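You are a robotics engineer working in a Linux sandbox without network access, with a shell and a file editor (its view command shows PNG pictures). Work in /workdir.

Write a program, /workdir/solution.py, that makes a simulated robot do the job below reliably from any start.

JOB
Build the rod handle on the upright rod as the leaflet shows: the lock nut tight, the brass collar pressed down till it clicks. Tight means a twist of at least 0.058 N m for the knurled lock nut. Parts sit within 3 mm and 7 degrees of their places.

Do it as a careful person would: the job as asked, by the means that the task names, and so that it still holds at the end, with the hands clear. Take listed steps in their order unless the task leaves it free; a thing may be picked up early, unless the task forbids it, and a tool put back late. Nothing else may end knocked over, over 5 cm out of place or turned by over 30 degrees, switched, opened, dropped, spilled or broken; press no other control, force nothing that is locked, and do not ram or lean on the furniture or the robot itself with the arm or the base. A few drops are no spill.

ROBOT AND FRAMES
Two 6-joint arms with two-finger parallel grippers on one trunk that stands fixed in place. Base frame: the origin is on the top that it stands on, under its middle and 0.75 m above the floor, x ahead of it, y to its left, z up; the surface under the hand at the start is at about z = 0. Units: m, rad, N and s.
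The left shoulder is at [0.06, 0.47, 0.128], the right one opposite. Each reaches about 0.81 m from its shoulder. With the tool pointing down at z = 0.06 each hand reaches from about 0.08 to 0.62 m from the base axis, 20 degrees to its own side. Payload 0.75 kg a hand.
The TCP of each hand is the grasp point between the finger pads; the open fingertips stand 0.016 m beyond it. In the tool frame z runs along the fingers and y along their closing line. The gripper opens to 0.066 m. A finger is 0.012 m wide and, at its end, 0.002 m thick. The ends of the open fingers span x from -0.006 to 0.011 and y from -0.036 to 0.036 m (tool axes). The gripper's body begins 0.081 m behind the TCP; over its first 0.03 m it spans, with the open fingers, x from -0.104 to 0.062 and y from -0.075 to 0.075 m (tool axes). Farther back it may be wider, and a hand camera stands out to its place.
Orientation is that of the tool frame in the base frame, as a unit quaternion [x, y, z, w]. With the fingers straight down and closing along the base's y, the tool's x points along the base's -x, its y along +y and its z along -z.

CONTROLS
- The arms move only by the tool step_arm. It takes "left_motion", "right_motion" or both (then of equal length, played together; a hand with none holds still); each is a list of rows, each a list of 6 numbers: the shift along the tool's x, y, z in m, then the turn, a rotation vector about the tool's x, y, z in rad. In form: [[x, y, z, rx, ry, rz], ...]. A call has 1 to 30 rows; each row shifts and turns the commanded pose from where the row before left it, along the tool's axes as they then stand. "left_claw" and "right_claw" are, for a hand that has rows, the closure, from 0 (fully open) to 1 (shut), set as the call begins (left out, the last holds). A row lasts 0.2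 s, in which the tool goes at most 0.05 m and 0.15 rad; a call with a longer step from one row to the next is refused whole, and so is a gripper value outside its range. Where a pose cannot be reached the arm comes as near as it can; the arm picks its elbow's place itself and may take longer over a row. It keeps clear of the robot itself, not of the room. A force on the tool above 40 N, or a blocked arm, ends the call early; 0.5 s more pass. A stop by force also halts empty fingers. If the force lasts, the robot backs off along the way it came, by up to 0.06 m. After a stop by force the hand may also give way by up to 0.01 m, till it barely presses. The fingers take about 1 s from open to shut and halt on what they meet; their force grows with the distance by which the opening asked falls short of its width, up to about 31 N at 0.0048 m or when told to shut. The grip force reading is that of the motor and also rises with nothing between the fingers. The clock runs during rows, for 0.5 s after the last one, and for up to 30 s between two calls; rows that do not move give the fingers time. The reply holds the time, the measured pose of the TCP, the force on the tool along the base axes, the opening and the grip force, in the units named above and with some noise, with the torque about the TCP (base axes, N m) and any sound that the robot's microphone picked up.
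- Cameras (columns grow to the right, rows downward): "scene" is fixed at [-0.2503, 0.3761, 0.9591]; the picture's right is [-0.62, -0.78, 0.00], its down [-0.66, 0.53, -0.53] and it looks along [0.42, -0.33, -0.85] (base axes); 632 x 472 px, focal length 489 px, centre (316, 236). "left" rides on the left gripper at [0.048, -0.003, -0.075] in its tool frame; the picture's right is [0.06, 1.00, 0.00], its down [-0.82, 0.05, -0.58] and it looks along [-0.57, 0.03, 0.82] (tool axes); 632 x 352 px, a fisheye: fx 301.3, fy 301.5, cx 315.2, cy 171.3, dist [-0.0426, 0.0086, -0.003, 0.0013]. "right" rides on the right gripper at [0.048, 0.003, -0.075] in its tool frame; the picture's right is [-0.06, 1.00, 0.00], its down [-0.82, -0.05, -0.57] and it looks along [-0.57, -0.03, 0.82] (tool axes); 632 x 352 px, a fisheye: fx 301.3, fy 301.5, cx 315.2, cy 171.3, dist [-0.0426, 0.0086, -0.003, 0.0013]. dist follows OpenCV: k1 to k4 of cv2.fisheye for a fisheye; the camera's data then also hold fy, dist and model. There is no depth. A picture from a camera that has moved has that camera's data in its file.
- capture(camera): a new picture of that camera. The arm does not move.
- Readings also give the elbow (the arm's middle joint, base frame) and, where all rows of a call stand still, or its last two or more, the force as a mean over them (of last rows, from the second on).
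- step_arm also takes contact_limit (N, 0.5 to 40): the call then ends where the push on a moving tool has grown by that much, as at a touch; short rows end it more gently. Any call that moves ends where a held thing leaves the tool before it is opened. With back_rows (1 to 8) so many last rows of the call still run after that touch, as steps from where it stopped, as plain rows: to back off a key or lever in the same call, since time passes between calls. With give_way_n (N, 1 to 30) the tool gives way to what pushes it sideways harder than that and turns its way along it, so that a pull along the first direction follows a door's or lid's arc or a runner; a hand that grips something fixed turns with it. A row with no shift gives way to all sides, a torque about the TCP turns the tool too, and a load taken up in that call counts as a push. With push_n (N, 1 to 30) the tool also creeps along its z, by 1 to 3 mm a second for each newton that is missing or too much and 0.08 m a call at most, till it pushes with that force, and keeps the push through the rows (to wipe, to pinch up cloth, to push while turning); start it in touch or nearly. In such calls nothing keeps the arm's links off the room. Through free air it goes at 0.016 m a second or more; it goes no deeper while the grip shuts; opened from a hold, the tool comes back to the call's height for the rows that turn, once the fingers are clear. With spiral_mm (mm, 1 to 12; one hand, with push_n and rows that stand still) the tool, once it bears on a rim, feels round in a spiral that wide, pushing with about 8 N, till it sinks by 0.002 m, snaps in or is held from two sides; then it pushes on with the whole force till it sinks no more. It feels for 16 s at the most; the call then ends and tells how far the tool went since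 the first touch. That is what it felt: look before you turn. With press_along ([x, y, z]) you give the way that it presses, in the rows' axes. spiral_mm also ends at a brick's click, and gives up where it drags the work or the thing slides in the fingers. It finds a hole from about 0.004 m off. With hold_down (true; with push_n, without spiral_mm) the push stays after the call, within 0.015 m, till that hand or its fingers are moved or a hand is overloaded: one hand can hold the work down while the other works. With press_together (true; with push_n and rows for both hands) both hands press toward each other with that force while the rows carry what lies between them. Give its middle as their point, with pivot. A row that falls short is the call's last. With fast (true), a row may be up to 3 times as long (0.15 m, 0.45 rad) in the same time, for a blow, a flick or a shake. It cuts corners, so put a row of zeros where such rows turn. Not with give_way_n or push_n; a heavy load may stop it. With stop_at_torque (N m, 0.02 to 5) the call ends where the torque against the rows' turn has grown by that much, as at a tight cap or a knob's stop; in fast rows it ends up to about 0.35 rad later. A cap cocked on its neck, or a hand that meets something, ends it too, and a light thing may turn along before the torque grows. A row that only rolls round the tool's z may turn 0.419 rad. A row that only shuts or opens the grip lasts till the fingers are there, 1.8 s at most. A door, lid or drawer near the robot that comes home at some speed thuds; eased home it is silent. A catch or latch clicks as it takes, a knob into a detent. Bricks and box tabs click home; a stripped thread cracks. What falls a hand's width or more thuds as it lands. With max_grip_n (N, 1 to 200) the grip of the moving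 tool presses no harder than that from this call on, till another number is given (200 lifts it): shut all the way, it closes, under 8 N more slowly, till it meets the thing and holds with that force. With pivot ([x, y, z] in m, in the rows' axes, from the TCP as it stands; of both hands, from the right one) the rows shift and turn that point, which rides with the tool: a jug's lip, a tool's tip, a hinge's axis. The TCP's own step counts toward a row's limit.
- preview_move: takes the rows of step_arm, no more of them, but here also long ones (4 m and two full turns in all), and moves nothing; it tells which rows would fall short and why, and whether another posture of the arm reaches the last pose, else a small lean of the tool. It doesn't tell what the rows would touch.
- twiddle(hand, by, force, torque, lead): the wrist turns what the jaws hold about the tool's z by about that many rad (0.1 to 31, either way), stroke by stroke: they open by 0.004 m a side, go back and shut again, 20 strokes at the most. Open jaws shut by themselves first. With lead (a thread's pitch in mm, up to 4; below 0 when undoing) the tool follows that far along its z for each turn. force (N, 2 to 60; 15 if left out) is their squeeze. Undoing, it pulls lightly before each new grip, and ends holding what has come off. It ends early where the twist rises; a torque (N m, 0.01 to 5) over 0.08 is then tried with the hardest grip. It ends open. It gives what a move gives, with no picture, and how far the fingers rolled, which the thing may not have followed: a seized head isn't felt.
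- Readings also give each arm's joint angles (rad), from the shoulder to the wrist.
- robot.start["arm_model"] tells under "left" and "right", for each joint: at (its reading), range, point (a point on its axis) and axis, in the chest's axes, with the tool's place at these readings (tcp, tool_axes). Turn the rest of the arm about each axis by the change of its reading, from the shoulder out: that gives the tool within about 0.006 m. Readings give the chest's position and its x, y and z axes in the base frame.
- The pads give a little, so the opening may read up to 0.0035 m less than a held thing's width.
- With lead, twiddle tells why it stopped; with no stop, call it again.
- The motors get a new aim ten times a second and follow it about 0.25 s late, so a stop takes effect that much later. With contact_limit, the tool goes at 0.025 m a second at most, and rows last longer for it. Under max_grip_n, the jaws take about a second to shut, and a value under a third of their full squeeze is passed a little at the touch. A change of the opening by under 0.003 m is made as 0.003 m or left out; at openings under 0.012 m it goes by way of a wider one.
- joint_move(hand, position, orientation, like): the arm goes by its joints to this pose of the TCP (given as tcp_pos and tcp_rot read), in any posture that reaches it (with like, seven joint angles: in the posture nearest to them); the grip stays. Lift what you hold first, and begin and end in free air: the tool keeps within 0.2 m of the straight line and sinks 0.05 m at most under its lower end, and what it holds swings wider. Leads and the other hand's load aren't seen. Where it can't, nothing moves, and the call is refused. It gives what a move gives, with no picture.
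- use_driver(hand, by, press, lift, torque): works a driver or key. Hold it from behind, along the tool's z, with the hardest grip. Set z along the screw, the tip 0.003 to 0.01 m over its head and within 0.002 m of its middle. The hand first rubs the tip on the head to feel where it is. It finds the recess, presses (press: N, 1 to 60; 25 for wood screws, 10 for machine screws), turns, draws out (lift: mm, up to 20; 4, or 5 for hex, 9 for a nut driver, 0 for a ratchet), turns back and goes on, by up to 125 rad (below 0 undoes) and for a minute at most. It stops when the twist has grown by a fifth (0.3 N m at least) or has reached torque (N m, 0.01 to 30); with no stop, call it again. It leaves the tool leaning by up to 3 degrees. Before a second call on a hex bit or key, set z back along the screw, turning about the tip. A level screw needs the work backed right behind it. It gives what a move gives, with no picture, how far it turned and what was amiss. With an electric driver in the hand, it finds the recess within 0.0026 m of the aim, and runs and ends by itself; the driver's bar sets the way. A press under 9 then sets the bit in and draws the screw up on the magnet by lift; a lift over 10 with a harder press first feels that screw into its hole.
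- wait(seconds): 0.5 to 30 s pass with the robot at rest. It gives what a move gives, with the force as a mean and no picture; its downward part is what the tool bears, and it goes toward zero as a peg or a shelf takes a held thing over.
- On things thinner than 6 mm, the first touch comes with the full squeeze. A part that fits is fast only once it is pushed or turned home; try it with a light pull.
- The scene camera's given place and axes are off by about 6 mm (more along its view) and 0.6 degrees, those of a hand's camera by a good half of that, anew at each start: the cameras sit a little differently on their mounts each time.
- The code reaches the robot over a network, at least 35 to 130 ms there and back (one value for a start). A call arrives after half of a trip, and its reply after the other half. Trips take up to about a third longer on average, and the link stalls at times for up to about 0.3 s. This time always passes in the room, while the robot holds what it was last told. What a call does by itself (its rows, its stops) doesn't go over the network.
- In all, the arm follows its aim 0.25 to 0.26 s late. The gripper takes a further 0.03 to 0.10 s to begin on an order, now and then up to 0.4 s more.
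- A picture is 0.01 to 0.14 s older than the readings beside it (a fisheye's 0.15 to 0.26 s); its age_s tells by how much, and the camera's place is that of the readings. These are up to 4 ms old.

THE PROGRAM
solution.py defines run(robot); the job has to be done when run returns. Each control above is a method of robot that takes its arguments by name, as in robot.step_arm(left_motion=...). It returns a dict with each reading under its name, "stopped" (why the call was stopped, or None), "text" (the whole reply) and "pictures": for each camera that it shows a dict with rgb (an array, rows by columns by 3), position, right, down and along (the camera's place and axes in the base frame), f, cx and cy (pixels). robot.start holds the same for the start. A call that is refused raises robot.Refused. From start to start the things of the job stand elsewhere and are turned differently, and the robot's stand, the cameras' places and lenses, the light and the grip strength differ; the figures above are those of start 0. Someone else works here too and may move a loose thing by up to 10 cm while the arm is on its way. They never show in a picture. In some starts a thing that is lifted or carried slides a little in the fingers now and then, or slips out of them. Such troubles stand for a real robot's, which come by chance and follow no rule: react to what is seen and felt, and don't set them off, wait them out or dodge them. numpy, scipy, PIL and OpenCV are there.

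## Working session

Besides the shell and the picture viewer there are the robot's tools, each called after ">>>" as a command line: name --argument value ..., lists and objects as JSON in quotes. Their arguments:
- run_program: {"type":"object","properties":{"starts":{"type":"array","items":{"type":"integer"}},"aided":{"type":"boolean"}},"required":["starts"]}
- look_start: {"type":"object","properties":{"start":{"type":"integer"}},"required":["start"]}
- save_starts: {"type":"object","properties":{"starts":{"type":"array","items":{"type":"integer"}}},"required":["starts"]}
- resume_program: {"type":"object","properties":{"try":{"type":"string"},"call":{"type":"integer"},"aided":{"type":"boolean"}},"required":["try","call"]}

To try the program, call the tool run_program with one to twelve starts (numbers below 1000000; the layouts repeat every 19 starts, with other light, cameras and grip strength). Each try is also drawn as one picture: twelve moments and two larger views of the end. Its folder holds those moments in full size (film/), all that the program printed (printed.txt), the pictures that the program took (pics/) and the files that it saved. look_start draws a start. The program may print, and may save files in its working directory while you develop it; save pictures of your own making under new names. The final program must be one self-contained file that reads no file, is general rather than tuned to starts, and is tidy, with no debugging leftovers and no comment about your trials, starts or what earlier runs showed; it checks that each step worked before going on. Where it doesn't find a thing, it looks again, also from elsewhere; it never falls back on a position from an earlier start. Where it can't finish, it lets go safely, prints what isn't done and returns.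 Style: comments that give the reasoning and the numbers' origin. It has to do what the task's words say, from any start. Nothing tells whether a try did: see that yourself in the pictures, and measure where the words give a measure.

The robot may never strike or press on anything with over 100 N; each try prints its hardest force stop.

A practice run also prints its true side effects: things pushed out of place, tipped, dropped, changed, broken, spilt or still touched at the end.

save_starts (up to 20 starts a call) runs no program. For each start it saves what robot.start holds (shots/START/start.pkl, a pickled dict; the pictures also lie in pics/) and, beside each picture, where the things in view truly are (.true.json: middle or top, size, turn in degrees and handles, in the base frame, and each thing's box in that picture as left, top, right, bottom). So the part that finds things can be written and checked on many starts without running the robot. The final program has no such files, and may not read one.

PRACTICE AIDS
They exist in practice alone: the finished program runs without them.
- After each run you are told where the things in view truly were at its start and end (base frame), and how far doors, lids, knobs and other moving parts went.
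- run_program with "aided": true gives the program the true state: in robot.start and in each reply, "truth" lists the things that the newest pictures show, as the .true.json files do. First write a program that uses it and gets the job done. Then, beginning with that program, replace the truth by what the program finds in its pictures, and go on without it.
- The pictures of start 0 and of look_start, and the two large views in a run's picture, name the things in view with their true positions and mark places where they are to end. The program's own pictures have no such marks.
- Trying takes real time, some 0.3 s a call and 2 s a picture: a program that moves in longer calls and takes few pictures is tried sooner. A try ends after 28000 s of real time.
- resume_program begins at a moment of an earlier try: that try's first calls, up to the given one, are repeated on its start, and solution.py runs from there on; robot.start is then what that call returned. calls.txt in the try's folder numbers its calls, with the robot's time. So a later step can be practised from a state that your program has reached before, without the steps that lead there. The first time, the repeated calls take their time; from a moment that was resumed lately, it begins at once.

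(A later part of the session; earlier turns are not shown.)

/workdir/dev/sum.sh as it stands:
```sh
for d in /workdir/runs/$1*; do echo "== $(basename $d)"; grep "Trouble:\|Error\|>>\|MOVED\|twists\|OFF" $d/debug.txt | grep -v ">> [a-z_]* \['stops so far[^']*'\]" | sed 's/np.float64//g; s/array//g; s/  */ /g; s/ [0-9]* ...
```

>>> run_program --starts '[59,60,80,89,93,63,66,69]' --aided true

```text
start 59: the program ran to its end; ended at 1249 s after 941 calls; force stops 0; side effects: none; picture: runs/032_start59/film.png
truly, at the start (base frame, m): rubber butt ring middle [0.039, 0.327, 0.006], turned 87.0 degrees; pale cork ring middle [0.109, 0.16, 0.016], turned -84.0 degrees; pale cork ring middle [0.316, 0.246, 0.012], turned 43.0 degrees; dark cork ring middle [0.201, -0.116, 0.016], turned 32.0 degrees; pale cork ring middle [0.275, 0.089, 0.016], turned -50.0 degrees; dark cork ring middle [0.179, 0.154, 0.016], turned -23.0 degrees; reel seat middle [0.281, -0.006, 0.043], turned 151.0 degrees; sliding hood middle [0.103, -0.275, 0.017], turned -11.0 degrees; dark cork ring middle [0.334, 0.156, 0.006], turned -47.0 degrees; pale cork ring middle [0.031, 0.226, 0.006], turned 161.0 degrees; cork nose cone middle [0.274, -0.14, 0.02], turned 144.0 degrees; knurled lock nut middle [0.141, -0.202, 0.016], turned 14.0 degrees; brass collar middle [0.186, -0.226, 0.015], turned -95.0 degrees; rod stand middle [0.183, 0.0, 0.125], turned -90.0 degrees; rod work board middle [0.183, 0.0, 0.008], turned -90.0 degrees; leaflet middle [0.483, -0.264, 0.133], turned -85.0 degrees
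truly, at the end (base frame, m): rubber butt ring middle [0.183, 0.0, 0.042], turned -102.0 degrees; pale cork ring middle [0.183, 0.0, 0.196], turned -2.0 degrees; pale cork ring middle [0.183, 0.0, 0.067], turned -113.0 degrees; dark cork ring middle [0.183, 0.0, 0.08], turned -31.0 degrees; pale cork ring middle [0.183, 0.0, 0.054], turned -9.0 degrees; dark cork ring middle [0.183, 0.0, 0.105], turned 28.0 degrees; reel seat middle [0.183, -0.001, 0.144], turned 180.0 degrees; sliding hood middle [0.183, 0.0, 0.156], turned -93.0 degrees; dark cork ring middle [0.183, 0.0, 0.184], turned -3.0 degrees; pale cork ring middle [0.183, 0.0, 0.092], turned -4.0 degrees; cork nose cone middle [0.183, 0.0, 0.213], turned 142.0 degrees; knurled lock nut middle [0.183, -0.001, 0.169], turned 145.0 degrees; brass collar middle [0.183, 0.0, 0.228], turned -168.0 degrees; leaflet middle [0.483, -0.264, 0.133], turned -85.0 degrees; paint box middle [0.449, -0.69, 0.008], turned -175.0 degrees
Trying again: the pale cork ring is no longer where it was
Trying again: the pale cork ring is no longer where it was
The handle is built.

start 60: the program ran to its end; ended at 1037 s after 780 calls; force stops 0; side effects: none; picture: runs/032_start60/film.png
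truly, at the start (base frame, m): rubber butt ring middle [0.137, 0.237, 0.016], turned -94.0 degrees; pale cork ring middle [0.027, -0.16, 0.006], turned 101.0 degrees; pale cork ring middle [0.312, 0.183, 0.012], turned 17.0 degrees; dark cork ring middle [0.085, 0.204, 0.016], turned -156.0 degrees; pale cork ring middle [0.333, 0.124, 0.006], turned -177.0 degrees; dark cork ring middle [0.116, 0.134, 0.016], turned 0.0 degrees; reel seat middle [0.253, -0.112, 0.043], turned -143.0 degrees; sliding hood middle [0.205, -0.267, 0.017], turned 57.0 degrees; dark cork ring middle [0.281, 0.008, 0.016], turned 148.0 degrees; pale cork ring middle [0.033, 0.326, 0.006], turned 41.0 degrees; cork nose cone middle [0.277, -0.183, 0.02], turned 100.0 degrees; knurled lock nut middle [0.139, -0.193, 0.016], turned 79.0 degrees; brass collar middle [0.022, -0.233, 0.005], turned 103.0 degrees; leaflet middle [0.483, -0.293, 0.133], turned -80.0 degrees; paint box middle [0.449, -0.69, 0.008], turned -175.0 degrees; art brush middle [0.629, -0.705, 0.126], turned -172.0 degrees
truly, at the end (base frame, m): rubber butt ring middle [0.183, 0.001, 0.042], turned -34.0 degrees; pale cork ring middle [0.183, 0.001, 0.067], turned -142.0 degrees; pale cork ring middle [0.183, 0.001, 0.092], turned -90.0 degrees; dark cork ring middle [0.183, 0.001, 0.184], turned 4.0 degrees; pale cork ring middle [0.183, 0.001, 0.196], turned -165.0 degrees; dark cork ring middle [0.183, 0.001, 0.105], turned 57.0 degrees; reel seat middle [0.183, 0.001, 0.144], turned -145.0 degrees; sliding hood middle [0.183, 0.001, 0.156], turned -27.0 degrees; dark cork ring middle [0.183, 0.001, 0.08], turned 166.0 degrees; pale cork ring middle [0.183, 0.001, 0.054], turned -144.0 degrees; cork nose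 cone middle [0.183, 0.001, 0.213], turned 103.0 degrees; knurled lock nut middle [0.183, 0.001, 0.169], turned -35.0 degrees; brass collar middle [0.183, 0.001, 0.228], turned -77.0 degrees; leaflet middle [0.483, -0.293, 0.133], turned -80.0 degrees; paint box middle [0.449, -0.69, 0.008], turned -175.0 degrees
Trying again: the pale cork ring is no longer where it was
The handle is built.

start 80: the program ran to its end; ended at 1030 s after 763 calls; force stops 0; side effects: none; picture: runs/032_start80/film.png
truly, at the start (base frame, m): rubber butt ring middle [0.098, 0.135, 0.016], turned -134.0 degrees; pale cork ring middle [0.076, 0.033, 0.016], turned -172.0 degrees; pale cork ring middle [0.223, 0.139, 0.016], turned 20.0 degrees; dark cork ring middle [0.163, 0.095, 0.016], turned -90.0 degrees; pale cork ring middle [0.308, 0.165, 0.014], turned -119.0 degrees; dark cork ring middle [0.019, 0.133, 0.006], turned 2.0 degrees; reel seat middle [0.289, -0.178, 0.043], turned 136.0 degrees; sliding hood middle [0.179, -0.367, 0.017], turned -34.0 degrees; dark cork ring middle [0.258, 0.063, 0.016], turned 6.0 degrees; pale cork ring middle [0.205, 0.029, 0.016], turned -171.0 degrees; cork nose cone middle [0.234, -0.206, 0.02], turned 8.0 degrees; knurled lock nut middle [0.14, -0.245, 0.016], turned -115.0 degrees; brass collar middle [0.148, 0.014, 0.015], turned 71.0 degrees; rod stand middle [0.183, -0.1, 0.125], turned -90.0 degrees; rod work board middle [0.183, -0.1, 0.008], turned -90.0 degrees; leaflet middle [0.43, -0.349, 0.133], turned -89.0 degrees
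truly, at the end (base frame, m): rubber butt ring middle [0.183, -0.1, 0.042], turned -101.0 degrees; pale cork ring middle [0.183, -0.1, 0.092], turned -94.0 degrees; pale cork ring middle [0.183, -0.1, 0.067], turned 63.0 degrees; dark cork ring middle [0.183, -0.1, 0.105], turned -22.0 degrees; pale cork ring middle [0.183, -0.1, 0.197], turned 120.0 degrees; dark cork ring middle [0.183, -0.1, 0.184], turned 34.0 degrees; reel seat middle [0.184, -0.1, 0.145], turned 158.0 degrees; sliding hood middle [0.184, -0.1, 0.156], turned -146.0 degrees; dark cork ring middle [0.183, -0.1, 0.08], turned 35.0 degrees; pale cork ring middle [0.183, -0.1, 0.054], turned -148.0 degrees; cork nose cone middle [0.183, -0.1, 0.213], turned 12.0 degrees; knurled lock nut middle [0.184, -0.1, 0.169], turned 143.0 degrees; brass collar middle [0.183, -0.1, 0.228], turned 112.0 degrees; leaflet middle [0.43, -0.349, 0.133], turned -89.0 degrees
The handle is built.

start 89: the program ran to its end; ended at 1046 s after 805 calls; force stops 0; side effects: none; picture: runs/032_start89/film.png
truly, at the start (base frame, m): rubber butt ring middle [0.124, 0.181, 0.016], turned 150.0 degrees; pale cork ring middle [0.023, 0.081, 0.006], turned -106.0 degrees; pale cork ring middle [0.281, -0.061, 0.016], turned -34.0 degrees; dark cork ring middle [0.163, 0.095, 0.016], turned -90.0 degrees; pale cork ring middle [0.214, 0.061, 0.016], turned -100.0 degrees; dark cork ring middle [0.109, 0.095, 0.016], turned 164.0 degrees; reel seat middle [0.253, -0.208, 0.043], turned -99.0 degrees; sliding hood middle [0.185, -0.223, 0.017], turned -63.0 degrees; dark cork ring middle [0.3, 0.167, 0.016], turned 106.0 degrees; pale cork ring middle [0.029, 0.19, 0.006], turned -65.0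 degrees; cork nose cone middle [0.316, -0.12, 0.015], turned 95.0 degrees; knurled lock nut middle [0.126, 0.035, 0.016], turned -145.0 degrees; brass collar middle [0.144, -0.28, 0.015], turned -84.0 degrees; rod stand middle [0.183, -0.1, 0.125], turned -90.0 degrees; rod work board middle [0.183, -0.1, 0.008], turned -90.0 degrees; leaflet middle [0.457, -0.338, 0.133], turned -93.0 degrees
truly, at the end (base frame, m): rubber butt ring middle [0.182, -0.1, 0.042], turned -116.0 degrees; pale cork ring middle [0.182, -0.1, 0.196], turned -144.0 degrees; pale cork ring middle [0.182, -0.1, 0.067], turned -12.0 degrees; dark cork ring middle [0.182, -0.1, 0.184], turned -28.0 degrees; pale cork ring middle [0.182, -0.1, 0.054], turned -48.0 degrees; dark cork ring middle [0.182, -0.1, 0.105], turned -127.0 degrees; reel seat middle [0.182, -0.1, 0.144], turned -102.0 degrees; sliding hood middle [0.181, -0.1, 0.156], turned -65.0 degrees; dark cork ring middle [0.182, -0.1, 0.08], turned 144.0 degrees; pale cork ring middle [0.182, -0.1, 0.092], turned -21.0 degrees; cork nose cone middle [0.182, -0.1, 0.213], turned 19.0 degrees; knurled lock nut middle [0.182, -0.1, 0.169], turned -89.0 degrees; brass collar middle [0.182, -0.1, 0.228], turned -146.0 degrees; leaflet middle [0.457, -0.338, 0.133], turned -93.0 degrees
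Trying again: the sliding hood is no longer where it was
The handle is built.

start 93: the program ran to its end; ended at 111 s after 66 calls; force stops 0; side effects: none; picture: runs/032_start93/film.png
truly, at the start (base frame, m): rubber butt ring middle [0.135, 0.107, 0.016], turned 116.0 degrees; pale cork ring middle [0.088, 0.228, 0.006], turned -139.0 degrees; pale cork ring middle [0.275, 0.023, 0.016], turned 116.0 degrees; dark cork ring middle [0.189, 0.086, 0.016], turned -45.0 degrees; pale cork ring middle [0.313, -0.143, 0.012], turned -109.0 degrees; dark cork ring middle [0.065, 0.109, 0.016], turned -142.0 degrees; reel seat middle [0.258, -0.233, 0.043], turned -7.0 degrees; sliding hood middle [0.08, -0.291, 0.017], turned -67.0 degrees; dark cork ring middle [0.272, 0.229, 0.006], turned -37.0 degrees; pale cork ring middle [0.163, 0.16, 0.016], turned -90.0 degrees; cork nose cone middle [0.328, -0.021, 0.01], turned -153.0 degrees; knurled lock nut middle [0.191, -0.287, 0.016], turned 103.0 degrees; brass collar middle [0.018, -0.175, 0.005], turned -174.0 degrees; leaflet middle [0.507, -0.374, 0.133], turned -97.0 degrees; rod stand middle [0.183, -0.1, 0.125], turned -90.0 degrees; rod work board middle [0.183, -0.1, 0.008], turned -90.0 degrees
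truly, at the end (base frame, m): rubber butt ring middle [0.135, 0.107, 0.016], turned 116.0 degrees; pale cork ring middle [0.088, 0.228, 0.006], turned -139.0 degrees; pale cork ring middle [0.275, 0.023, 0.016], turned 116.0 degrees; dark cork ring middle [0.189, 0.086, 0.016], turned -45.0 degrees; pale cork ring middle [0.313, -0.143, 0.012], turned -109.0 degrees; dark cork ring middle [0.065, 0.109, 0.016], turned -142.0 degrees; reel seat middle [0.258, -0.233, 0.043], turned -7.0 degrees; sliding hood middle [0.08, -0.291, 0.017], turned -67.0 degrees; dark cork ring middle [0.272, 0.229, 0.006], turned -37.0 degrees; pale cork ring middle [0.163, 0.16, 0.016], turned -90.0 degrees; cork nose cone middle [0.328, -0.021, 0.01], turned -153.0 degrees; knurled lock nut middle [0.191, -0.287, 0.016], turned 103.0 degrees; brass collar middle [0.018, -0.175, 0.005], turned -174.0 degrees; leaflet middle [0.507, -0.374, 0.133], turned -97.0 degrees
Trying again: the rod stand is not to be seen
Trying again: the rod stand is not to be seen
Trying again: the rod stand is not to be seen
Trying again: the rod stand is not to be seen
Trying again: the rod stand is not to be seen
Giving up: the rod stand is not to be seen. Not done: finding the rod, finding the parts, the rubber butt ring, the pale cork ring, the pale cork ring, the dark cork ring, the pale cork ring, the dark cork ring, the reel seat, the sliding hood, the knurled lock nut, tightening the nut, the dark cork ring, the pale cork ring, the cork nose cone, the brass collar, pressing the collar home

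start 63: the program ran to its end; ended at 1132 s after 852 calls; force stops 0; side effects: none; picture: runs/032_start63/film.png
truly, at the start (base frame, m): rubber butt ring middle [0.109, 0.178, 0.016], turned -52.0 degrees; pale cork ring middle [0.021, 0.174, 0.006], turned 57.0 degrees; pale cork ring middle [0.253, 0.264, 0.016], turned 38.0 degrees; dark cork ring middle [0.093, 0.278, 0.016], turned -60.0 degrees; pale cork ring middle [0.31, 0.082, 0.013], turned 30.0 degrees; dark cork ring middle [0.021, 0.24, 0.006], turned -147.0 degrees; reel seat middle [0.321, 0.017, 0.033], turned 113.0 degrees; sliding hood middle [0.177, -0.174, 0.017], turned 76.0 degrees; dark cork ring middle [0.264, 0.185, 0.016], turned 59.0 degrees; pale cork ring middle [0.026, 0.319, 0.006], turned 157.0 degrees; cork nose cone middle [0.312, -0.235, 0.016], turned 148.0 degrees; knurled lock nut middle [0.189, -0.268, 0.016], turned 52.0 degrees; brass collar middle [0.091, -0.255, 0.015], turned 27.0 degrees; leaflet middle [0.503, -0.24, 0.133], turned -79.0 degrees; paint box middle [0.449, -0.69, 0.008], turned -175.0 degrees; art brush middle [0.644, -0.682, 0.126], turned 108.0 degrees
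truly, at the end (base frame, m): rubber butt ring middle [0.182, -0.001, 0.042], turned -50.0 degrees; pale cork ring middle [0.181, 0.0, 0.092], turned -75.0 degrees; pale cork ring middle [0.182, 0.0, 0.054], turned 104.0 degrees; dark cork ring middle [0.182, -0.001, 0.105], turned 60.0 degrees; pale cork ring middle [0.181, 0.0, 0.196], turned -73.0 degrees; dark cork ring middle [0.181, 0.0, 0.184], turned 35.0 degrees; reel seat middle [0.182, -0.001, 0.144], turned 143.0 degrees; sliding hood middle [0.181, -0.001, 0.156], turned 3.0 degrees; dark cork ring middle [0.181, 0.0, 0.08], turned 110.0 degrees; pale cork ring middle [0.182, -0.001, 0.067], turned -4.0 degrees; cork nose cone middle [0.182, 0.0, 0.213], turned -95.0 degrees; knurled lock nut middle [0.182, -0.001, 0.169], turned 173.0 degrees; brass collar middle [0.182, 0.0, 0.228], turned -39.0 degrees; leaflet middle [0.503, -0.24, 0.133], turned -79.0 degrees; paint box middle [0.449, -0.69, 0.008], turned -175.0 degrees
The handle is built.

start 66: the program ran to its end; ended at 971 s after 753 calls; force stops 0; side effects: none; picture: runs/032_start66/film.png
truly, at the start (base frame, m): rubber butt ring middle [0.208, 0.194, 0.016], turned -106.0 degrees; pale cork ring middle [0.151, 0.155, 0.016], turned -173.0 degrees; pale cork ring middle [0.277, 0.255, 0.016], turned -11.0 degrees; dark cork ring middle [0.034, 0.162, 0.006], turned 71.0 degrees; pale cork ring middle [0.335, 0.115, 0.006], turned 176.0 degrees; dark cork ring middle [0.088, 0.233, 0.016], turned -105.0 degrees; reel seat middle [0.285, -0.074, 0.043], turned 75.0 degrees; sliding hood middle [0.205, -0.253, 0.017], turned 115.0 degrees; dark cork ring middle [0.279, 0.077, 0.016], turned 3.0 degrees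; pale cork ring middle [0.03, 0.324, 0.006], turned 59.0 degrees; cork nose cone middle [0.275, -0.208, 0.02], turned 70.0 degrees; knurled lock nut middle [0.097, -0.215, 0.016], turned -88.0 degrees; brass collar middle [0.205, -0.144, 0.015], turned -143.0 degrees; leaflet middle [0.478, -0.275, 0.133], turned -94.0 degrees; paint box middle [0.449, -0.69, 0.008], turned -175.0 degrees; art brush middle [0.634, -0.688, 0.126], turned 140.0 degrees
truly, at the end (base frame, m): rubber butt ring middle [0.183, 0.0, 0.042], turned -48.0 degrees; pale cork ring middle [0.183, 0.0, 0.196], turned -85.0 degrees; pale cork ring middle [0.183, 0.0, 0.067], turned 38.0 degrees; dark cork ring middle [0.183, 0.0, 0.184], turned -39.0 degrees; pale cork ring middle [0.183, 0.0, 0.054], turned -161.0 degrees; dark cork ring middle [0.183, 0.0, 0.105], turned 112.0 degrees; reel seat middle [0.183, 0.0, 0.144], turned 105.0 degrees; sliding hood middle [0.183, 0.0, 0.156], turned 54.0 degrees; dark cork ring middle [0.183, 0.0, 0.08], turned 36.0 degrees; pale cork ring middle [0.183, 0.0, 0.092], turned -108.0 degrees; cork nose cone middle [0.183, 0.0, 0.213], turned 72.0 degrees; knurled lock nut middle [0.183, 0.0, 0.169], turned 168.0 degrees; brass collar middle [0.183, 0.0, 0.228], turned 149.0 degrees; leaflet middle [0.478, -0.275, 0.133], turned -94.0 degrees; paint box middle [0.449, -0.69, 0.008], turned -175.0 degrees
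The handle is built.

start 69: the program ran to its end; ended at 1129 s after 833 calls; force stops 0; side effects: none; picture: runs/032_start69/film.png
truly, at the start (base frame, m): rubber butt ring middle [0.148, 0.217, 0.016], turned -75.0 degrees; pale cork ring middle [0.029, 0.103, 0.006], turned 129.0 degrees; pale cork ring middle [0.271, 0.182, 0.016], turned 84.0 degrees; dark cork ring middle [0.098, 0.332, 0.016], turned -33.0 degrees; pale cork ring middle [0.33, 0.359, 0.006], turned 158.0 degrees; dark cork ring middle [0.018, 0.324, 0.006], turned -150.0 degrees; reel seat middle [0.368, -0.016, 0.012], turned 69.0 degrees; sliding hood middle [0.018, -0.128, 0.007], turned 89.0 degrees; dark cork ring middle [0.31, 0.272, 0.013], turned -163.0 degrees; pale cork ring middle [0.141, 0.27, 0.016], turned -23.0 degrees; cork nose cone middle [0.311, 0.089, 0.017], turned -162.0 degrees; knurled lock nut middle [0.157, -0.113, 0.016], turned 17.0 degrees; brass collar middle [0.143, -0.211, 0.015], turned -112.0 degrees; paint box middle [0.449, -0.64, 0.008], turned -175.0 degrees; art brush middle [0.634, -0.638, 0.126], turned 140.0 degrees; art brush middle [0.644, -0.632, 0.126], turned 108.0 degrees
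truly, at the end (base frame, m): rubber butt ring middle [0.183, 0.05, 0.042], turned -44.0 degrees; pale cork ring middle [0.183, 0.05, 0.196], turned 49.0 degrees; pale cork ring middle [0.183, 0.05, 0.054], turned 132.0 degrees; dark cork ring middle [0.183, 0.05, 0.184], turned 111.0 degrees; pale cork ring middle [0.183, 0.05, 0.067], turned -156.0 degrees; dark cork ring middle [0.183, 0.05, 0.08], turned 11.0 degrees; reel seat middle [0.183, 0.05, 0.144], turned -97.0 degrees; sliding hood middle [0.183, 0.05, 0.156], turned 174.0 degrees; dark cork ring middle [0.183, 0.05, 0.105], turned 115.0 degrees; pale cork ring middle [0.183, 0.05, 0.092], turned 70.0 degrees; cork nose cone middle [0.183, 0.05, 0.213], turned 104.0 degrees; knurled lock nut middle [0.183, 0.05, 0.169], turned -161.0 degrees; brass collar middle [0.183, 0.05, 0.228], turned -146.0 degrees; paint box middle [0.449, -0.64, 0.008], turned -175.0 degrees; leaflet middle [0.509, -0.197, 0.133], turned -93.0 degrees; art brush middle [0.634, -0.638, 0.126], turned 140.0 degrees
Trying again: the brass collar is not in its place
The handle is built.
```

```bash
cd /workdir; ls runs/032_start93 runs/032_start93/pics | head -40; cat runs/032_start93/printed.txt | head -40; sh dev/sum.sh 032 | head -80
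```

```text
runs/032_start93:
calls.txt
debug.txt
film
film.png
log.pkl
pics
printed.txt
solution.py

runs/032_start93/pics:
000_left.json
000_left.png
000_right.json
000_right.png
000_scene.json
000_scene.png
004_scene.json
004_scene.png
007_left.json
007_left.png
012_right.json
012_right.png
017_scene.json
017_scene.png
020_left.json
020_left.png
025_right.json
025_right.png
030_scene.json
030_scene.png
033_left.json
033_left.png
038_right.json
038_right.png
043_scene.json
043_scene.png
046_left.json
046_left.png
051_right.json
Trying again: the rod stand is not to be seen
Trying again: the rod stand is not to be seen
Trying again: the rod stand is not to be seen
Trying again: the rod stand is not to be seen
Trying again: the rod stand is not to be seen
Giving up: the rod stand is not to be seen. Not done: finding the rod, finding the parts, the rubber butt ring, the pale cork ring, the pale cork ring, the dark cork ring, the pale cork ring, the dark cork ring, the reel seat, the sliding hood, the knurled lock nut, tightening the nut, the dark cork ring, the pale cork ring, the cork nose cone, the brass collar, pressing the collar home
== 032_start59
<run_path>.Trouble: the pale cork ring is no longer where it was
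<run_path>.Trouble: the pale cork ring is no longer where it was
[573] settle OFF 1.6 [-0.5 -1.5 2. ]
[648] >> step_arm ['stopped in row 8 (left hand): the torque grew by the amount asked; the commanded pose is now the measured one']
[652] twists [0.18, 0.2, 0.24, 0.22]
[936] >> step_arm ['heard: snap']
 rubber 0.7 0.72  pale 0.2 0.71  pale 0.9 0.6  dark 0.2 0.61  pale -0.2 0.67  dark -1.2 0.64  seat -0.9 0.61  hood -0.7 0.58  nut 3.8 0.64  nut -0.4 0.57  dark -0.8 0.72  pale -0.2 0.7  cone 0.8 0.58  collar 1.4 0.7  collar 1.9 0.65 
== 032_start60
<run_path>.Trouble: the pale cork ring is no longer where it was
[177] settle OFF 4.5 [-1.2 1.1 -2.6]
[554] >> step_arm ['stopped in row 10 (right hand): the torque grew by the amount asked; the commanded pose is now the measured one']
[558] twists [0.14, 0.15, 0.2, 0.19]
[570] MOVED rod stand [0.183 0.001 0.125] -90.0 0
[697] MOVED rod work board [0.183 0.001 0.008] -90.0 0
[775] >> step_arm ['heard: snap']
 rubber 0.4 0.78  pale -0.3 0.78  pale 0.9 0.64  dark -1.5 0.63  pale -0.3 0.73  dark -1.5 0.71  seat -1.5 0.63  hood -1.4 0.56  nut 3.1 0.67  nut -0.4 0.62  dark -1.1 0.79  pale -0.3 0.76  cone 0.7 0.58  collar 1.1 0.67  collar 1.1 0.62 
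== 032_start63
[221] settle OFF 3.6 [ 1.3 -5.8 7.9]
[359] settle OFF 3.7 [-0.9 0.9 -3.2]
[474] settle OFF 4.2 [-4.6 0.9 -2.2]
[624] >> step_arm ['stopped in row 10 (left hand): the torque grew by the amount asked; the commanded pose is now the measured one']
[628] twists [0.12, 0.12, 0.11, 0.16]
[640] MOVED rod stand [0.182 0. 0.125] -90.0 0
[640] MOVED rod work board [0.182 0. 0.008] -90.0 0
[846] >> step_arm ['heard: snap']
 rubber 0.6 0.78  pale -0.3 0.78  pale 0.3 0.69  dark -1.0 0.59  pale -0.5 0.74  dark -1.3 0.7  seat -1.5 0.65  hood -1.1 0.6  nut 3.4 0.65  nut -0.8 0.58  dark -1.1 0.77  pale -0.5 0.77  cone 0.5 0.6  collar 1.6 0.63  collar 1.5 0.6 
== 032_start66
[285] settle OFF 0.0 [ 1.1 0.9 -2.8]
[491] settle OFF 3.7 [ 1.8 -3. 0.5]
[542] >> step_arm ['stopped in row 15 (left hand): the torque grew by the amount asked; the commanded pose is now the measured one']
[546] twists [0.11, 0.16, 0.19, 0.16]
[573] settle OFF 3.9 [-0.4 0.2 -4.8]
[748] >> step_arm ['heard: snap']
 rubber 0.4 0.76  pale -0.4 0.79  pale 0.0 0.64  dark -1.0 0.55  pale -0.7 0.72  dark -1.7 0.71  seat -1.5 0.56  hood -1.2 0.61  nut 3.5 0.68  nut -0.2 0.56  dark -1.3 0.78  pale -0.6 0.78  cone 0.5 0.61  collar 1.0 0.75  collar 2.1 0.66 
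== 032_start69
[86] settle OFF 3.6 [-2.2 -0.5 -2.1]
[262] settle OFF 1.2 [-1.2 1.1 -2. ]
[293] settle OFF 4.8 [0.9 2.2 2. ]
[404] settle OFF 2.8 [ 0.2 -0.4 -3. ]
[579] >> step_arm ['stopped in row 12 (left hand): the torque grew by the amount asked; the commanded pose is now the measured one']
[583] twists [0.14, 0.24, 0.21, 0.21]
[653] settle OFF 3.6 [-0.7 -0.9 -2.4]
<run_path>.Trouble: the brass collar is not in its place
[828] >> step_arm ['heard: snap']
 rubber 1.3 0.72  pale -0.0 0.75  pale 0.2 0.63  dark -0.4 0.6  pale -0.5 0.7  dark -1.4 0.67  seat -1.0 0.6  hood -1.0 0.59  nut 3.8 0.69  nut -0.5 0.56  dark -1.1 0.77  pale -0.1 0.76  cone 0.7 0.58  collar 11.4 0.66  collar 8.6 0.54  collar 1.7 0.56  collar 1.7 0.62 
== 032_start80
[550] >> step_arm ['stopped in row 6 (right hand): the torque grew by the amount asked; the commanded pose is now the measured one']
[554] twists [0.17, 0.19, 0.18, 0.23]
[758] >> step_arm ['heard: snap']
 rubber 1.2 0.78  pale -0.3 0.79  pale -0.0 0.68  dark -0.6 0.78  pale -0.3 0.75  dark -1.1 0.71  seat -0.5 0.63  hood -1.3 0.58  nut 3.8 0.61  nut 0.1 0.59  dark -0.8 0.76  pale -0.2 0.77  cone 0.7 0.62  collar 1.9 0.63  collar 1.9 0.69 
== 032_start89
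[294] settle OFF 0.0 [ 0.8 -0.8 2.9]
[317] settle OFF 3.9 [-3.2 -2.3 4.5]
<run_path>.Trouble: the sliding hood is no longer where it was
[477] settle OFF 3.6 [-2.9 -0.2 2.1]
[511] settle OFF 4.4 [-3.1 -1.4 -5.1]
[520] settle OFF 3.6 [ 1.9 0.8 -1.9]
[571] >> step_arm ['stopped in row 7 (right hand): the torque grew by the amount asked; the commanded pose is now the measured one']
[575] twists [0.15, 0.21, 0.2, 0.16]
[587] MOVED rod stand [ 0.182 -0.1 0.125] -90.0 0
[587] MOVED rod work board [ 0.182 -0.1 0.008] -90.0 0
[647] settle OFF 4.6 [ 0.3 -0.4 -3.4]
[758] MOVED rod work board [ 0.183 -0.1 0.008] -90.0 0
[800] >> step_arm ['heard: snap']
 rubber 1.0 0.76  pale -0.3 0.77  pale 0.6 0.68  dark -1.2 0.57  pale -0.1 0.73  dark -0.6 0.76  seat -1.1 0.61  hood -1.4 0.58  nut 3.8 0.6  nut -0.1 0.61  dark -0.7 0.77  pale 0.0 0.76  cone 0.5 0.64  collar 1.2 0.68  collar 1.7 0.68 
== 032_start93
<run_path>.Trouble: the rod stand is not to be seen
<run_path>.Trouble: the rod stand is not to be seen
<run_path>.Trouble: the rod stand is not to be seen
<run_path>.Trouble: the rod stand is not to be seen
<run_path>.Trouble: the rod stand is not to be seen
<run_path>.Trouble: the rod stand is not to be seen
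```

```bash
cd /workdir; cat src/10_base.py src/20_view.py
```

```text
"""Builds the fishing-rod handle on the upright rod, as the leaflet shows.

The arms read their own pose too coarsely for a 9 mm rod, so each hand's camera is first
located against the work board, the stand and the rod, and a model of the arm's errors is fitted
to that. Each part is then found, looked at closely, taken with a leaning hand (so that the rod
passes in front of the gripper), measured in the fingers, threaded, led down and checked.

All places are in the bench frame: its origin is on the table under the rod, z is up and y runs
along the board. Units are m, rad, N and s. A pose is a pair (position, rotation matrix).
"""
from contextlib import suppress
from dataclasses import dataclass
from itertools import product, takewhile

import cv2
import numpy as np
from scipy import ndimage
from scipy.optimize import least_squares
from scipy.sparse.csgraph import dijkstra
from scipy.spatial.transform import Rotation

# ---------------------------------------------------------------------------------------------
# The kit. Sizes are measured in calibrated hand-camera pictures.
# ---------------------------------------------------------------------------------------------

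# The leaflet's steps 2 to 13.
ORDER = ['rubber', 'pale', 'pale', 'dark', 'pale', 'dark', 'seat', 'hood', 'nut',
         'dark', 'pale', 'cone', 'collar']


class Shape:
    """A turned body: its outline as (height, radius) from the foot up, and its bore, in mm."""

    def __init__(self, name, outline_mm, bore_mm):
        self.name = name
        self.profile = np.array(outline_mm, float) / 1000
        self.bore = bore_mm / 1000
        self.height = self.profile[-1, 0]
        self.radius = self.profile[:, 1].max()
        self.profile[:, 0] -= self.height / 2  # heights count from the middle
        self.reversible = np.allclose(self.profile[:, 1], self.profile[::-1, 1])


SHAPES = {
    'rubber': Shape('rubber butt ring', [(0, 15.7), (12, 15.7)], 5.0),
    'pale': Shape('pale cork ring', [(0, 15), (12.7, 15)], 5.0),
    'dark': Shape('dark cork ring', [(0, 15), (12.7, 15)], 5.0),
    'seat': Shape('reel seat', [(0, 13.5), (15, 13.5), (15, 11.8), (38, 11.8), (38, 9.4),
                                (66, 9.4)], 5.0),
    'hood': Shape('sliding hood', [(0, 13.5), (14, 13.5)], 10.0),
    'nut': Shape('knurled lock nut', [(0, 13.7), (11, 13.7)], 10.0),
    'cone': Shape('cork nose cone', [(0, 15), (8, 15), (20, 9.8)], 5.0),
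    'collar': Shape('brass collar', [(0, 9), (9, 8)], 4.8),
    'peg': Shape('small peg of the board', [(0, 4), (5, 4)], 0),
    'stud': Shape('large peg of the board', [(0, 8.5), (5, 8.5)], 0),
}

BOARD = (0.120, 0.290, 0.010)    # half sizes along x and y, and the height of the top
STAND = (0.0541, 0.0691, 0.026)  # the same for the red plate, inside its 1 mm bevel
FLANGE_TOP = 0.036               # where the first part comes to rest
ROD_TOP, ROD_RADIUS = 0.239, 0.0045
TAPER, TIP_RADIUS = 0.0045, 0.0024

UP = np.array([0.0, 0.0, 1.0])


class Trouble(Exception):
    """A step did not work; it may be tried again."""


# A fit to a picture that shows nothing of use ends in one of the other two.
TROUBLES = (Trouble, ValueError, cv2.error)


# ---------------------------------------------------------------------------------------------
# Geometry
# ---------------------------------------------------------------------------------------------

def norm(v):
    return np.linalg.norm(v, axis=-1)


def unit(v):
    v = np.asarray(v, float)
    return v / (norm(v)[..., None] + 1e-12)


def angle_between(a, b):
    return np.arccos(np.clip(unit(a) @ unit(b), -1, 1))


def rotation(vector):
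    return Rotation.from_rotvec(vector).as_matrix()


def rotation_vector(matrix):
    return Rotation.from_matrix(matrix).as_rotvec()


def about(axis, angle):
    """Rotation matrices about the coordinate axis 0, 1 or 2."""
    i, j = (axis + 1) % 3, (axis + 2) % 3
    m = np.zeros(np.shape(angle) + (3, 3))
    m[..., axis, axis] = 1
    m[..., i, i] = m[..., j, j] = np.cos(angle)
    m[..., j, i], m[..., i, j] = np.sin(angle), -np.sin(angle)
    return m


def frame_on(axis):
    """A rotation whose z is the given axis and whose y is level."""
    return about(2, np.arctan2(axis[1], axis[0])) @ about(1, np.arctan2(norm(axis[:2]), axis[2]))


def circle(centre, radius, axis=UP):
    return centre + radius * about(2, np.arange(24) * np.pi / 12)[..., 0] @ frame_on(axis).T


def swing(a, b):
    """The shortest rotation that takes direction a to b."""
    return rotation(unit(np.cross(a, b)) * angle_between(a, b))


def leaning(heading, lean):
    """A hand that points toward the heading, `lean` off straight down, its camera on top."""
    return about(2, heading) @ about(1, -lean) @ about(0, np.pi)


def compose(a, b):
    return a[0] + a[1] @ b[0], a[1] @ b[1]


def inverse(a):
    return -a[1].T @ a[0], a[1].T


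def nudged(pose, step):
    """The pose shifted by step[:3] and turned about its own origin by step[3:]."""
    return pose[0] + step[:3], rotation(step[3:]) @ pose[1]


def over(points, plate, more=0.0):
    return (abs(points[..., 0]) < plate[0] + more) & (abs(points[..., 1]) < plate[1] + more)


def ground_height(points):
    """The height of the table, board or stand under the points."""
    return np.maximum(over(points, BOARD) * BOARD[2], over(points, STAND) * STAND[2])


@dataclass(eq=False)
class Part:
    """A part's middle and axis (foot to top), and how well a picture bore that out (0 to 1)."""
    kind: str
    centre: np.ndarray
    axis: np.ndarray
    score: float = 0.0

    @property
    def shape(self):
        return SHAPES[self.kind]

    @property
    def foot(self):
        return self.centre - self.axis * self.shape.height / 2

    def moved(self, pose):
        return Part(self.kind, pose[0] + pose[1] @ self.centre, pose[1] @ self.axis, self.score)

    def rims(self):
        """Points round each corner of the outline."""
        return np.vstack([circle(self.centre + self.axis * h, r, self.axis)
                          for h, r in self.shape.profile])


# The wooden pegs that stand on the board.
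PEGS = [Part(kind, np.array([x, y, 12.5]) / 1000, UP) for kind, x, row in (
    ('peg', -85, (130, 260)), ('peg', -20, (-205, 130, 195, 260)),
    ('peg', 45, (-205, -135, 130, 195, 260)),
    ('stud', -85, (-135,)), ('stud', -20, (-135,))) for y in row]

# ---------------------------------------------------------------------------------------------
# Pictures, and fitting known outlines to them
# ---------------------------------------------------------------------------------------------

def sample(image, pixels):
    """The image at fractional (column, row) places."""
    grid = pixels.reshape(-1, pixels.shape[-2], 2).astype(np.float32)
    values = cv2.remap(image, grid, None, cv2.INTER_LINEAR, borderMode=cv2.BORDER_REPLICATE)
    return values.reshape(pixels.shape[:-1] + image.shape[2:])


class View:
    """A picture with its lens and its camera's pose (axes: right, down, along)."""

    def __init__(self, picture, pose):
        self.pose = pose
        self.focal = np.array([picture['f'], picture.get('fy', picture['f'])])
        self.middle = np.array([picture['cx'], picture['cy']])
        self.fisheye = picture.get('dist')
        self.image = cv2.GaussianBlur(np.asarray(picture['rgb'], np.float32), (0, 0), 0.7)
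        self.free = np.zeros(self.image.shape[:2], np.uint8)  # 0 where the view is blocked
        self.free[2:-2, 2:-2] = 1

    def log(self):
        """In logarithms light and colour cast are mere offsets; the 12 calms the dark's grain."""
        return np.log(self.image + 12)

    def _stretch(self, angle):
        return 1 + sum(k * angle ** (2 * i + 2) for i, k in enumerate(self.fisheye))

    def project(self, points, pose=None):
        position, axes = pose or self.pose
        p = (points - position) @ axes
        if self.fisheye is None:
            return p[..., :2] / p[..., 2:] * self.focal + self.middle
        angle = np.arctan2(norm(p[..., :2]), p[..., 2])[..., None]
        return unit(p[..., :2]) * angle * self._stretch(angle) * self.focal + self.middle

    def on_plane(self, pixels, height):
        """Where the pixels' rays meet a level plane."""
        x = (np.asarray(pixels, float) - self.middle) / self.focal
        radius = norm(x)[..., None]
        angle = np.arctan(radius)
        if self.fisheye is not None:
            for _ in range(6):
                angle = radius / self._stretch(angle)
        ray = np.concatenate([unit(x) * np.sin(angle), np.cos(angle)], -1) @ self.pose[1].T
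        return self.pose[0] + ray * (height - self.pose[0][2]) / np.minimum(ray[..., 2:], -1e-3)

    def scale_at(self, point):
        """Pixels per metre."""
        return self.focal[0] / norm(point - self.pose[0])

    def sees(self, pixels):
        return sample(self.free, pixels) > 0

    def silhouette(self, points, border=0):
        """A mask of the hull of the points, `border` pixels wider."""
        hull = cv2.convexHull(np.round(self.project(points)).astype(np.int32))
        mask = cv2.fillConvexPoly(np.zeros_like(self.free), hull, 1)
        return cv2.polylines(mask, [hull], True, 1, 2 * border + 1) > 0

    def across(self, points, tangents):
        """The pixels of points on edges, and the edges' normals in the picture."""
        pixels = self.project(points)
        along = self.project(points + 2e-4 * tangents) - pixels
        return pixels, unit(np.c_[-along[:, 1], along[:, 0]])

    def nearest_edges(self, pixels, normals, reach, strength=None):
        """Looks along each normal for a strong, near edge. Gives its pixel and its strength."""
        offsets = np.arange(-reach - 0.5, reach + 0.6, 0.5)
        line = pixels[:, None] + normals[:, None] * offsets[:, None]
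        half = normals[:, None] / 2
        if strength is None:
            g = norm(sample(self.image, line + half) - sample(self.image, line - half))
        else:
            g = strength(line, half)
        peaks = g[:, 1:-1] * ((g[:, 1:-1] >= g[:, 2:]) & (g[:, 1:-1] > g[:, :-2]))
        i = np.arange(len(pixels))
        k = (peaks * np.exp(-(offsets[1:-1] / reach) ** 2)).argmax(1) + 1
        before, after = g[i, k - 1], g[i, k + 1]
        vertex = (before - after) / (2 * (before + after) - 4 * g[i, k] - 1e-6)
        found = pixels + normals * (offsets[k] + 0.5 * np.clip(vertex, -1, 1))[:, None]
        return found, peaks[i, k - 1] * self.sees(found) * self.sees(pixels)


EDGE = 4.0  # grey levels per pixel; the cameras' grain stays below this


def fit_step(pixels_of, found, normals, tolerance, prior):
    """A robust least-squares step that brings model edges onto found ones.

    pixels_of(step) gives the model's pixels and prior(step) the other residuals, in standard
    deviations. Returns the step and the information that the edges alone give about it."""
    def misses(step):
        return ((pixels_of(step) - found) * normals).sum(1) / tolerance

    zero = np.zeros(6)
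    miss, pull = misses(zero), prior(zero)
    slope = np.array([misses(e) - miss for e in np.eye(6) * 1e-6]).T / 1e-6
    pull_slope = np.array([prior(e) - pull for e in np.eye(6) * 1e-6]).T / 1e-6
    step = zero
    for softness in (9, 4, 1, 1, 1):
        weighted = slope.T / (1 + (miss + slope @ step) ** 2 / softness)
        step = -np.linalg.solve(weighted @ slope + pull_slope.T @ pull_slope,
                                weighted @ miss + pull_slope.T @ pull)
    return step, weighted @ slope


def visible(profile, bore, eye, points):
    """Which points on a turned body the body itself does not hide (all in its own frame)."""
    way = points[:, None] + unit(eye - points)[:, None] * np.geomspace(4e-4, 0.1, 22)[:, None]
    radius = norm(way[..., :2])
    wall = np.interp(way[..., 2], profile[:, 0], profile[:, 1], 0, 0)
    return ~((radius < wall - 2e-5) & (radius > bore + 2e-5)).any(1)


def turned_edges(profile, bore, eye, spacing):
    """Points and tangents of the rims and flanks that an eye sees of a turned body."""
    points, tangents = [], []
    mouths = [(profile[0, 0], bore), (profile[-1, 0], bore)] if bore else []
    for h, r in list(profile) + mouths:
        a = np.linspace(0, 2 * np.pi, max(10, int(2 * np.pi * r / spacing)), endpoint=False)
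        points.append(np.c_[r * np.cos(a), r * np.sin(a), h + 0 * a])
        tangents.append(np.c_[-np.sin(a), np.cos(a), 0 * a])
    aside = norm(eye[:2]) + 1e-9
    for (h0, r0), (h1, r1) in zip(profile, profile[1:]):
        if h1 == h0:
            continue
        grazing = (r0 + (r1 - r0) / (h1 - h0) * (eye[2] - h0)) / aside
        if abs(grazing) > 0.97:
            continue
        count = max(1, int((h1 - h0) * aside / norm(eye - UP * (h0 + h1) / 2) / spacing))
        for a in np.arctan2(eye[1], eye[0]) + np.array([-1, 1]) * np.arccos(grazing):
            out = np.array([np.cos(a), np.sin(a), 0])
            low, run = out * r0 + UP * h0, out * (r1 - r0) + UP * (h1 - h0)
            points.append(low + run * (np.arange(count)[:, None] + 0.5) / count)
            tangents.append(np.tile(unit(run), (count, 1)))
    points, tangents = np.vstack(points), np.vstack(tangents)
    seen = visible(profile, bore, eye, points)
    return points[seen], tangents[seen]


def plate_edges(plate, spacing):
    """Points round the top of the board or the stand, and their outward directions."""
    points, outward = [], []
    for axis, sign in ((0, 1), (0, -1), (1, 1), (1, -1)):
        run = np.arange(0.008 - plate[1 - axis], plate[1 - axis] - 0.007, spacing)[:, None]
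        out = np.eye(3)[axis] * sign
        points.append(out * plate[axis] + np.eye(3)[1 - axis] * run + UP * plate[2])
        outward.append(np.tile(out, (len(run), 1)))
    return np.vstack(points), np.vstack(outward)


def bench_edges(view, reach, bare_from):
    """Matches the edges of board, pegs, stand and rod. Gives points, pixels and normals."""
    warmth = view.log() @ np.float32([1, 0, -1])
    red = view.image[..., 0]
    eye = view.pose[0]
    matches = []
    # Outward, the blue board gives way to the warmer table and the red stand to the blue board.
    for plate, spacing, sign, least in ((BOARD, 0.005, 1, 0.2), (STAND, 0.003, -1, 0.5)):
        points, outward = plate_edges(plate, spacing)
        if reach < 10:  # the flanks blur the edges that face the camera
            averted = (unit(eye - points) * outward).sum(1) < 0.05
            points, outward = points[averted], outward[averted]

        def strength(line, half):
            change = sample(warmth, line + 8 * half) - sample(warmth, line - 8 * half)
            step = sample(red, line + half) - sample(red, line - half)
            return np.maximum(sign * step, 0) * (sign * change > least)

        pixels, normals = view.across(points, np.cross(UP, outward))
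        matches.append((points, normals, *view.nearest_edges(pixels, normals, reach, strength)))
    if reach < 5:
        ring = about(2, np.arange(8) * np.pi / 4)
        points = np.vstack([peg.foot + UP * peg.shape.height + ring[..., 0] * peg.shape.radius
                            for peg in PEGS])
        pixels, normals = view.across(points, np.tile(ring[..., 1], (len(PEGS), 1)))
        found, strengths = view.nearest_edges(pixels, normals, reach)
        matches.append((points, normals, found, strengths * (view.scale_at(points) > 750)))
    if reach < 10 and bare_from < ROD_TOP - 2 * TAPER:
        rod = np.array([(bare_from, ROD_RADIUS), (ROD_TOP - TAPER, ROD_RADIUS),
                        (ROD_TOP, TIP_RADIUS)])
        points, tangents = turned_edges(rod, 0, eye, 0.0008)
        keep = (points[:, 2] > ROD_TOP - 0.04) | (np.arange(len(points)) % 3 == 0)
        keep &= points[:, 2] > bare_from + 0.002
        pixels, normals = view.across(points[keep], tangents[keep])
        matches.append((points[keep], normals, *view.nearest_edges(pixels, normals, reach)))
    points, normals, found, strengths = (np.concatenate(m) for m in zip(*matches))
    good = strengths > EDGE
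    return points[good], found[good], normals[good]


def locate_camera(view, doubt, bare_from):
    """Corrects the view's pose against the bench. `doubt` is how far off (m) it may be; its
    turn may be off by 3 rad per metre of that. Returns the edges' information and number."""
    guess = view.pose
    spread = np.repeat([doubt, 3 * doubt], 3)
    for reach in [r for r in (50, 35, 22, 12) if r < doubt * 4000] + [8, 6, 4, 2.5, 2]:
        points, found, normals = bench_edges(view, reach, bare_from)
        so_far = np.r_[view.pose[0] - guess[0], rotation_vector(view.pose[1] @ guess[1].T)]
        # Neighbouring edge points err alike, so the guess counts three times as sure as it is.
        step, information = fit_step(lambda s: view.project(points, nudged(view.pose, s)), found,
                                     normals, reach / 4, lambda s: 3 * (so_far + s) / spread)
        view.pose = nudged(view.pose, step)
    on_edge = abs(((view.project(points) - found) * normals).sum(1)) < 0.8
    return information / 9, int(on_edge.sum())


# A finger in the hand's frame, with y counted outward from its gripping face (from the hand
# cameras' pictures; the task gives the tip's z): the corners of its blade and of its knuckle.
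FINGER_BACK, FINGER_TIP_TOP = (0.0199, 0.0121, -0.0309), (0.0081, 0.0, 0.016)
FINGER_TIP_LOW, FINGER_BELLY = (-0.0022, 0.0, 0.016), (-0.0116, 0.0, -0.0409)
FINGER_BLADE = [FINGER_BACK, FINGER_TIP_TOP, FINGER_TIP_LOW, FINGER_BELLY, (-0.016, 0, -0.065),
                (0.024, 0.016, -0.045), (0.02, 0, -0.065)]
FINGER_KNUCKLE = [(0.024, 0, -0.043), (0.0305, 0, -0.05), (0.0305, 0.02, -0.05),
                  (0.02, 0.03, -0.075), (-0.016, 0, -0.065), (0, 0.02, -0.085)]


def finger_points(corners, opening, side):
    return (np.array(corners) + [0, opening / 2, 0]) * [1, side, 1]


def locate_on_hand(views, opening):
    """The camera's place in the hand's frame, from the dark outline of the open fingers.
    The views come with the camera's nominal pose in that frame."""
    points, tangents = [], []
    for side in (-1, 1):
        corners = finger_points(FINGER_BLADE[:4], opening, side)
        for a, b, count in zip(corners, corners[1:], (20, 12, 20)):
            points.append(a + (b - a) * np.linspace(0.1, 0.9, count)[:, None])
            tangents.append(np.tile(unit(b - a) * side, (count, 1)))
    points, tangents = np.vstack(points), np.vstack(tangents)
    view = views[0]
    view.image = np.mean([v.image for v in views], axis=0)  # only the fingers stay sharp
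    grey = np.log(cv2.GaussianBlur(view.image.mean(2), (0, 0), 1.3) + 15)
    normals = view.across(points, tangents)[1]
    # The mounts are off by about 3 mm along each axis; search four times that.
    shifts, fits = np.array(list(product(range(-12, 13), repeat=3))) / 1000, []
    for some in np.split(shifts, 25):
        pixels = view.project(points - some[:, None])
        contrast = sample(grey, pixels + 2.5 * normals) - sample(grey, pixels - 2.5 * normals)
        fits.append(np.clip(contrast, -0.4, 0.4).mean(1))
    view.pose = (view.pose[0] + shifts[np.argmax(fits)], view.pose[1])
    for reach in (4, 3, 2):
        pixels, normals = view.across(points, tangents)
        found = view.nearest_edges(pixels, normals, reach)[0]
        step = fit_step(lambda s: view.project(points, nudged(view.pose, s)), found, normals,
                        reach / 4, lambda s: s / np.repeat([0.003, 1e-5], 3))[0]
        view.pose = nudged(view.pose, step)
    return view.pose


def find_bench(picture):
    """The bench's pose in the robot's base frame, to about 1 cm, or None."""
    axes = np.c_[picture['right'], picture['down'], picture['along']]
    view = View(picture, (np.array(picture['position']), axes))
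    cell = 0.002
    x, y = np.meshgrid(np.arange(-0.05, 0.55, cell), np.arange(-0.6, 0.6, cell), indexing='ij')
    places = np.stack([x, y, 0 * x + STAND[2]], -1)
    top_down = sample(view.log(), view.project(places))
    warmth = top_down[..., 0] - top_down[..., 2]
    redness = top_down[..., 0] - top_down[..., 1]
    # The stand is the rectangle of its size that is redder and warmer than what borders it.
    u, v = np.meshgrid(*[np.arange(-55, 56) * cell] * 2, indexing='ij')
    best = (0.0, None)
    for turn in np.radians(np.arange(-30, 31, 2)):
        local = np.stack([u, v, 0 * u], -1) @ about(2, turn)
        beyond = np.maximum(abs(local[..., 0]) - STAND[0], abs(local[..., 1]) - STAND[1])
        inner, outer = (beyond < 0) & (beyond > -0.02), (beyond > 0) & (beyond < 0.02)
        fit = cv2.filter2D(warmth + redness, -1, inner / inner.sum() - outer / outer.sum())
        i = np.unravel_index(fit.argmax(), fit.shape)
        best = max(best, (fit[i], (places[i] * [1, 1, 0], about(2, turn))), key=lambda b: b[0])
    return best[1] if best[0] > 0.8 else None  # the stand scores about 2
```

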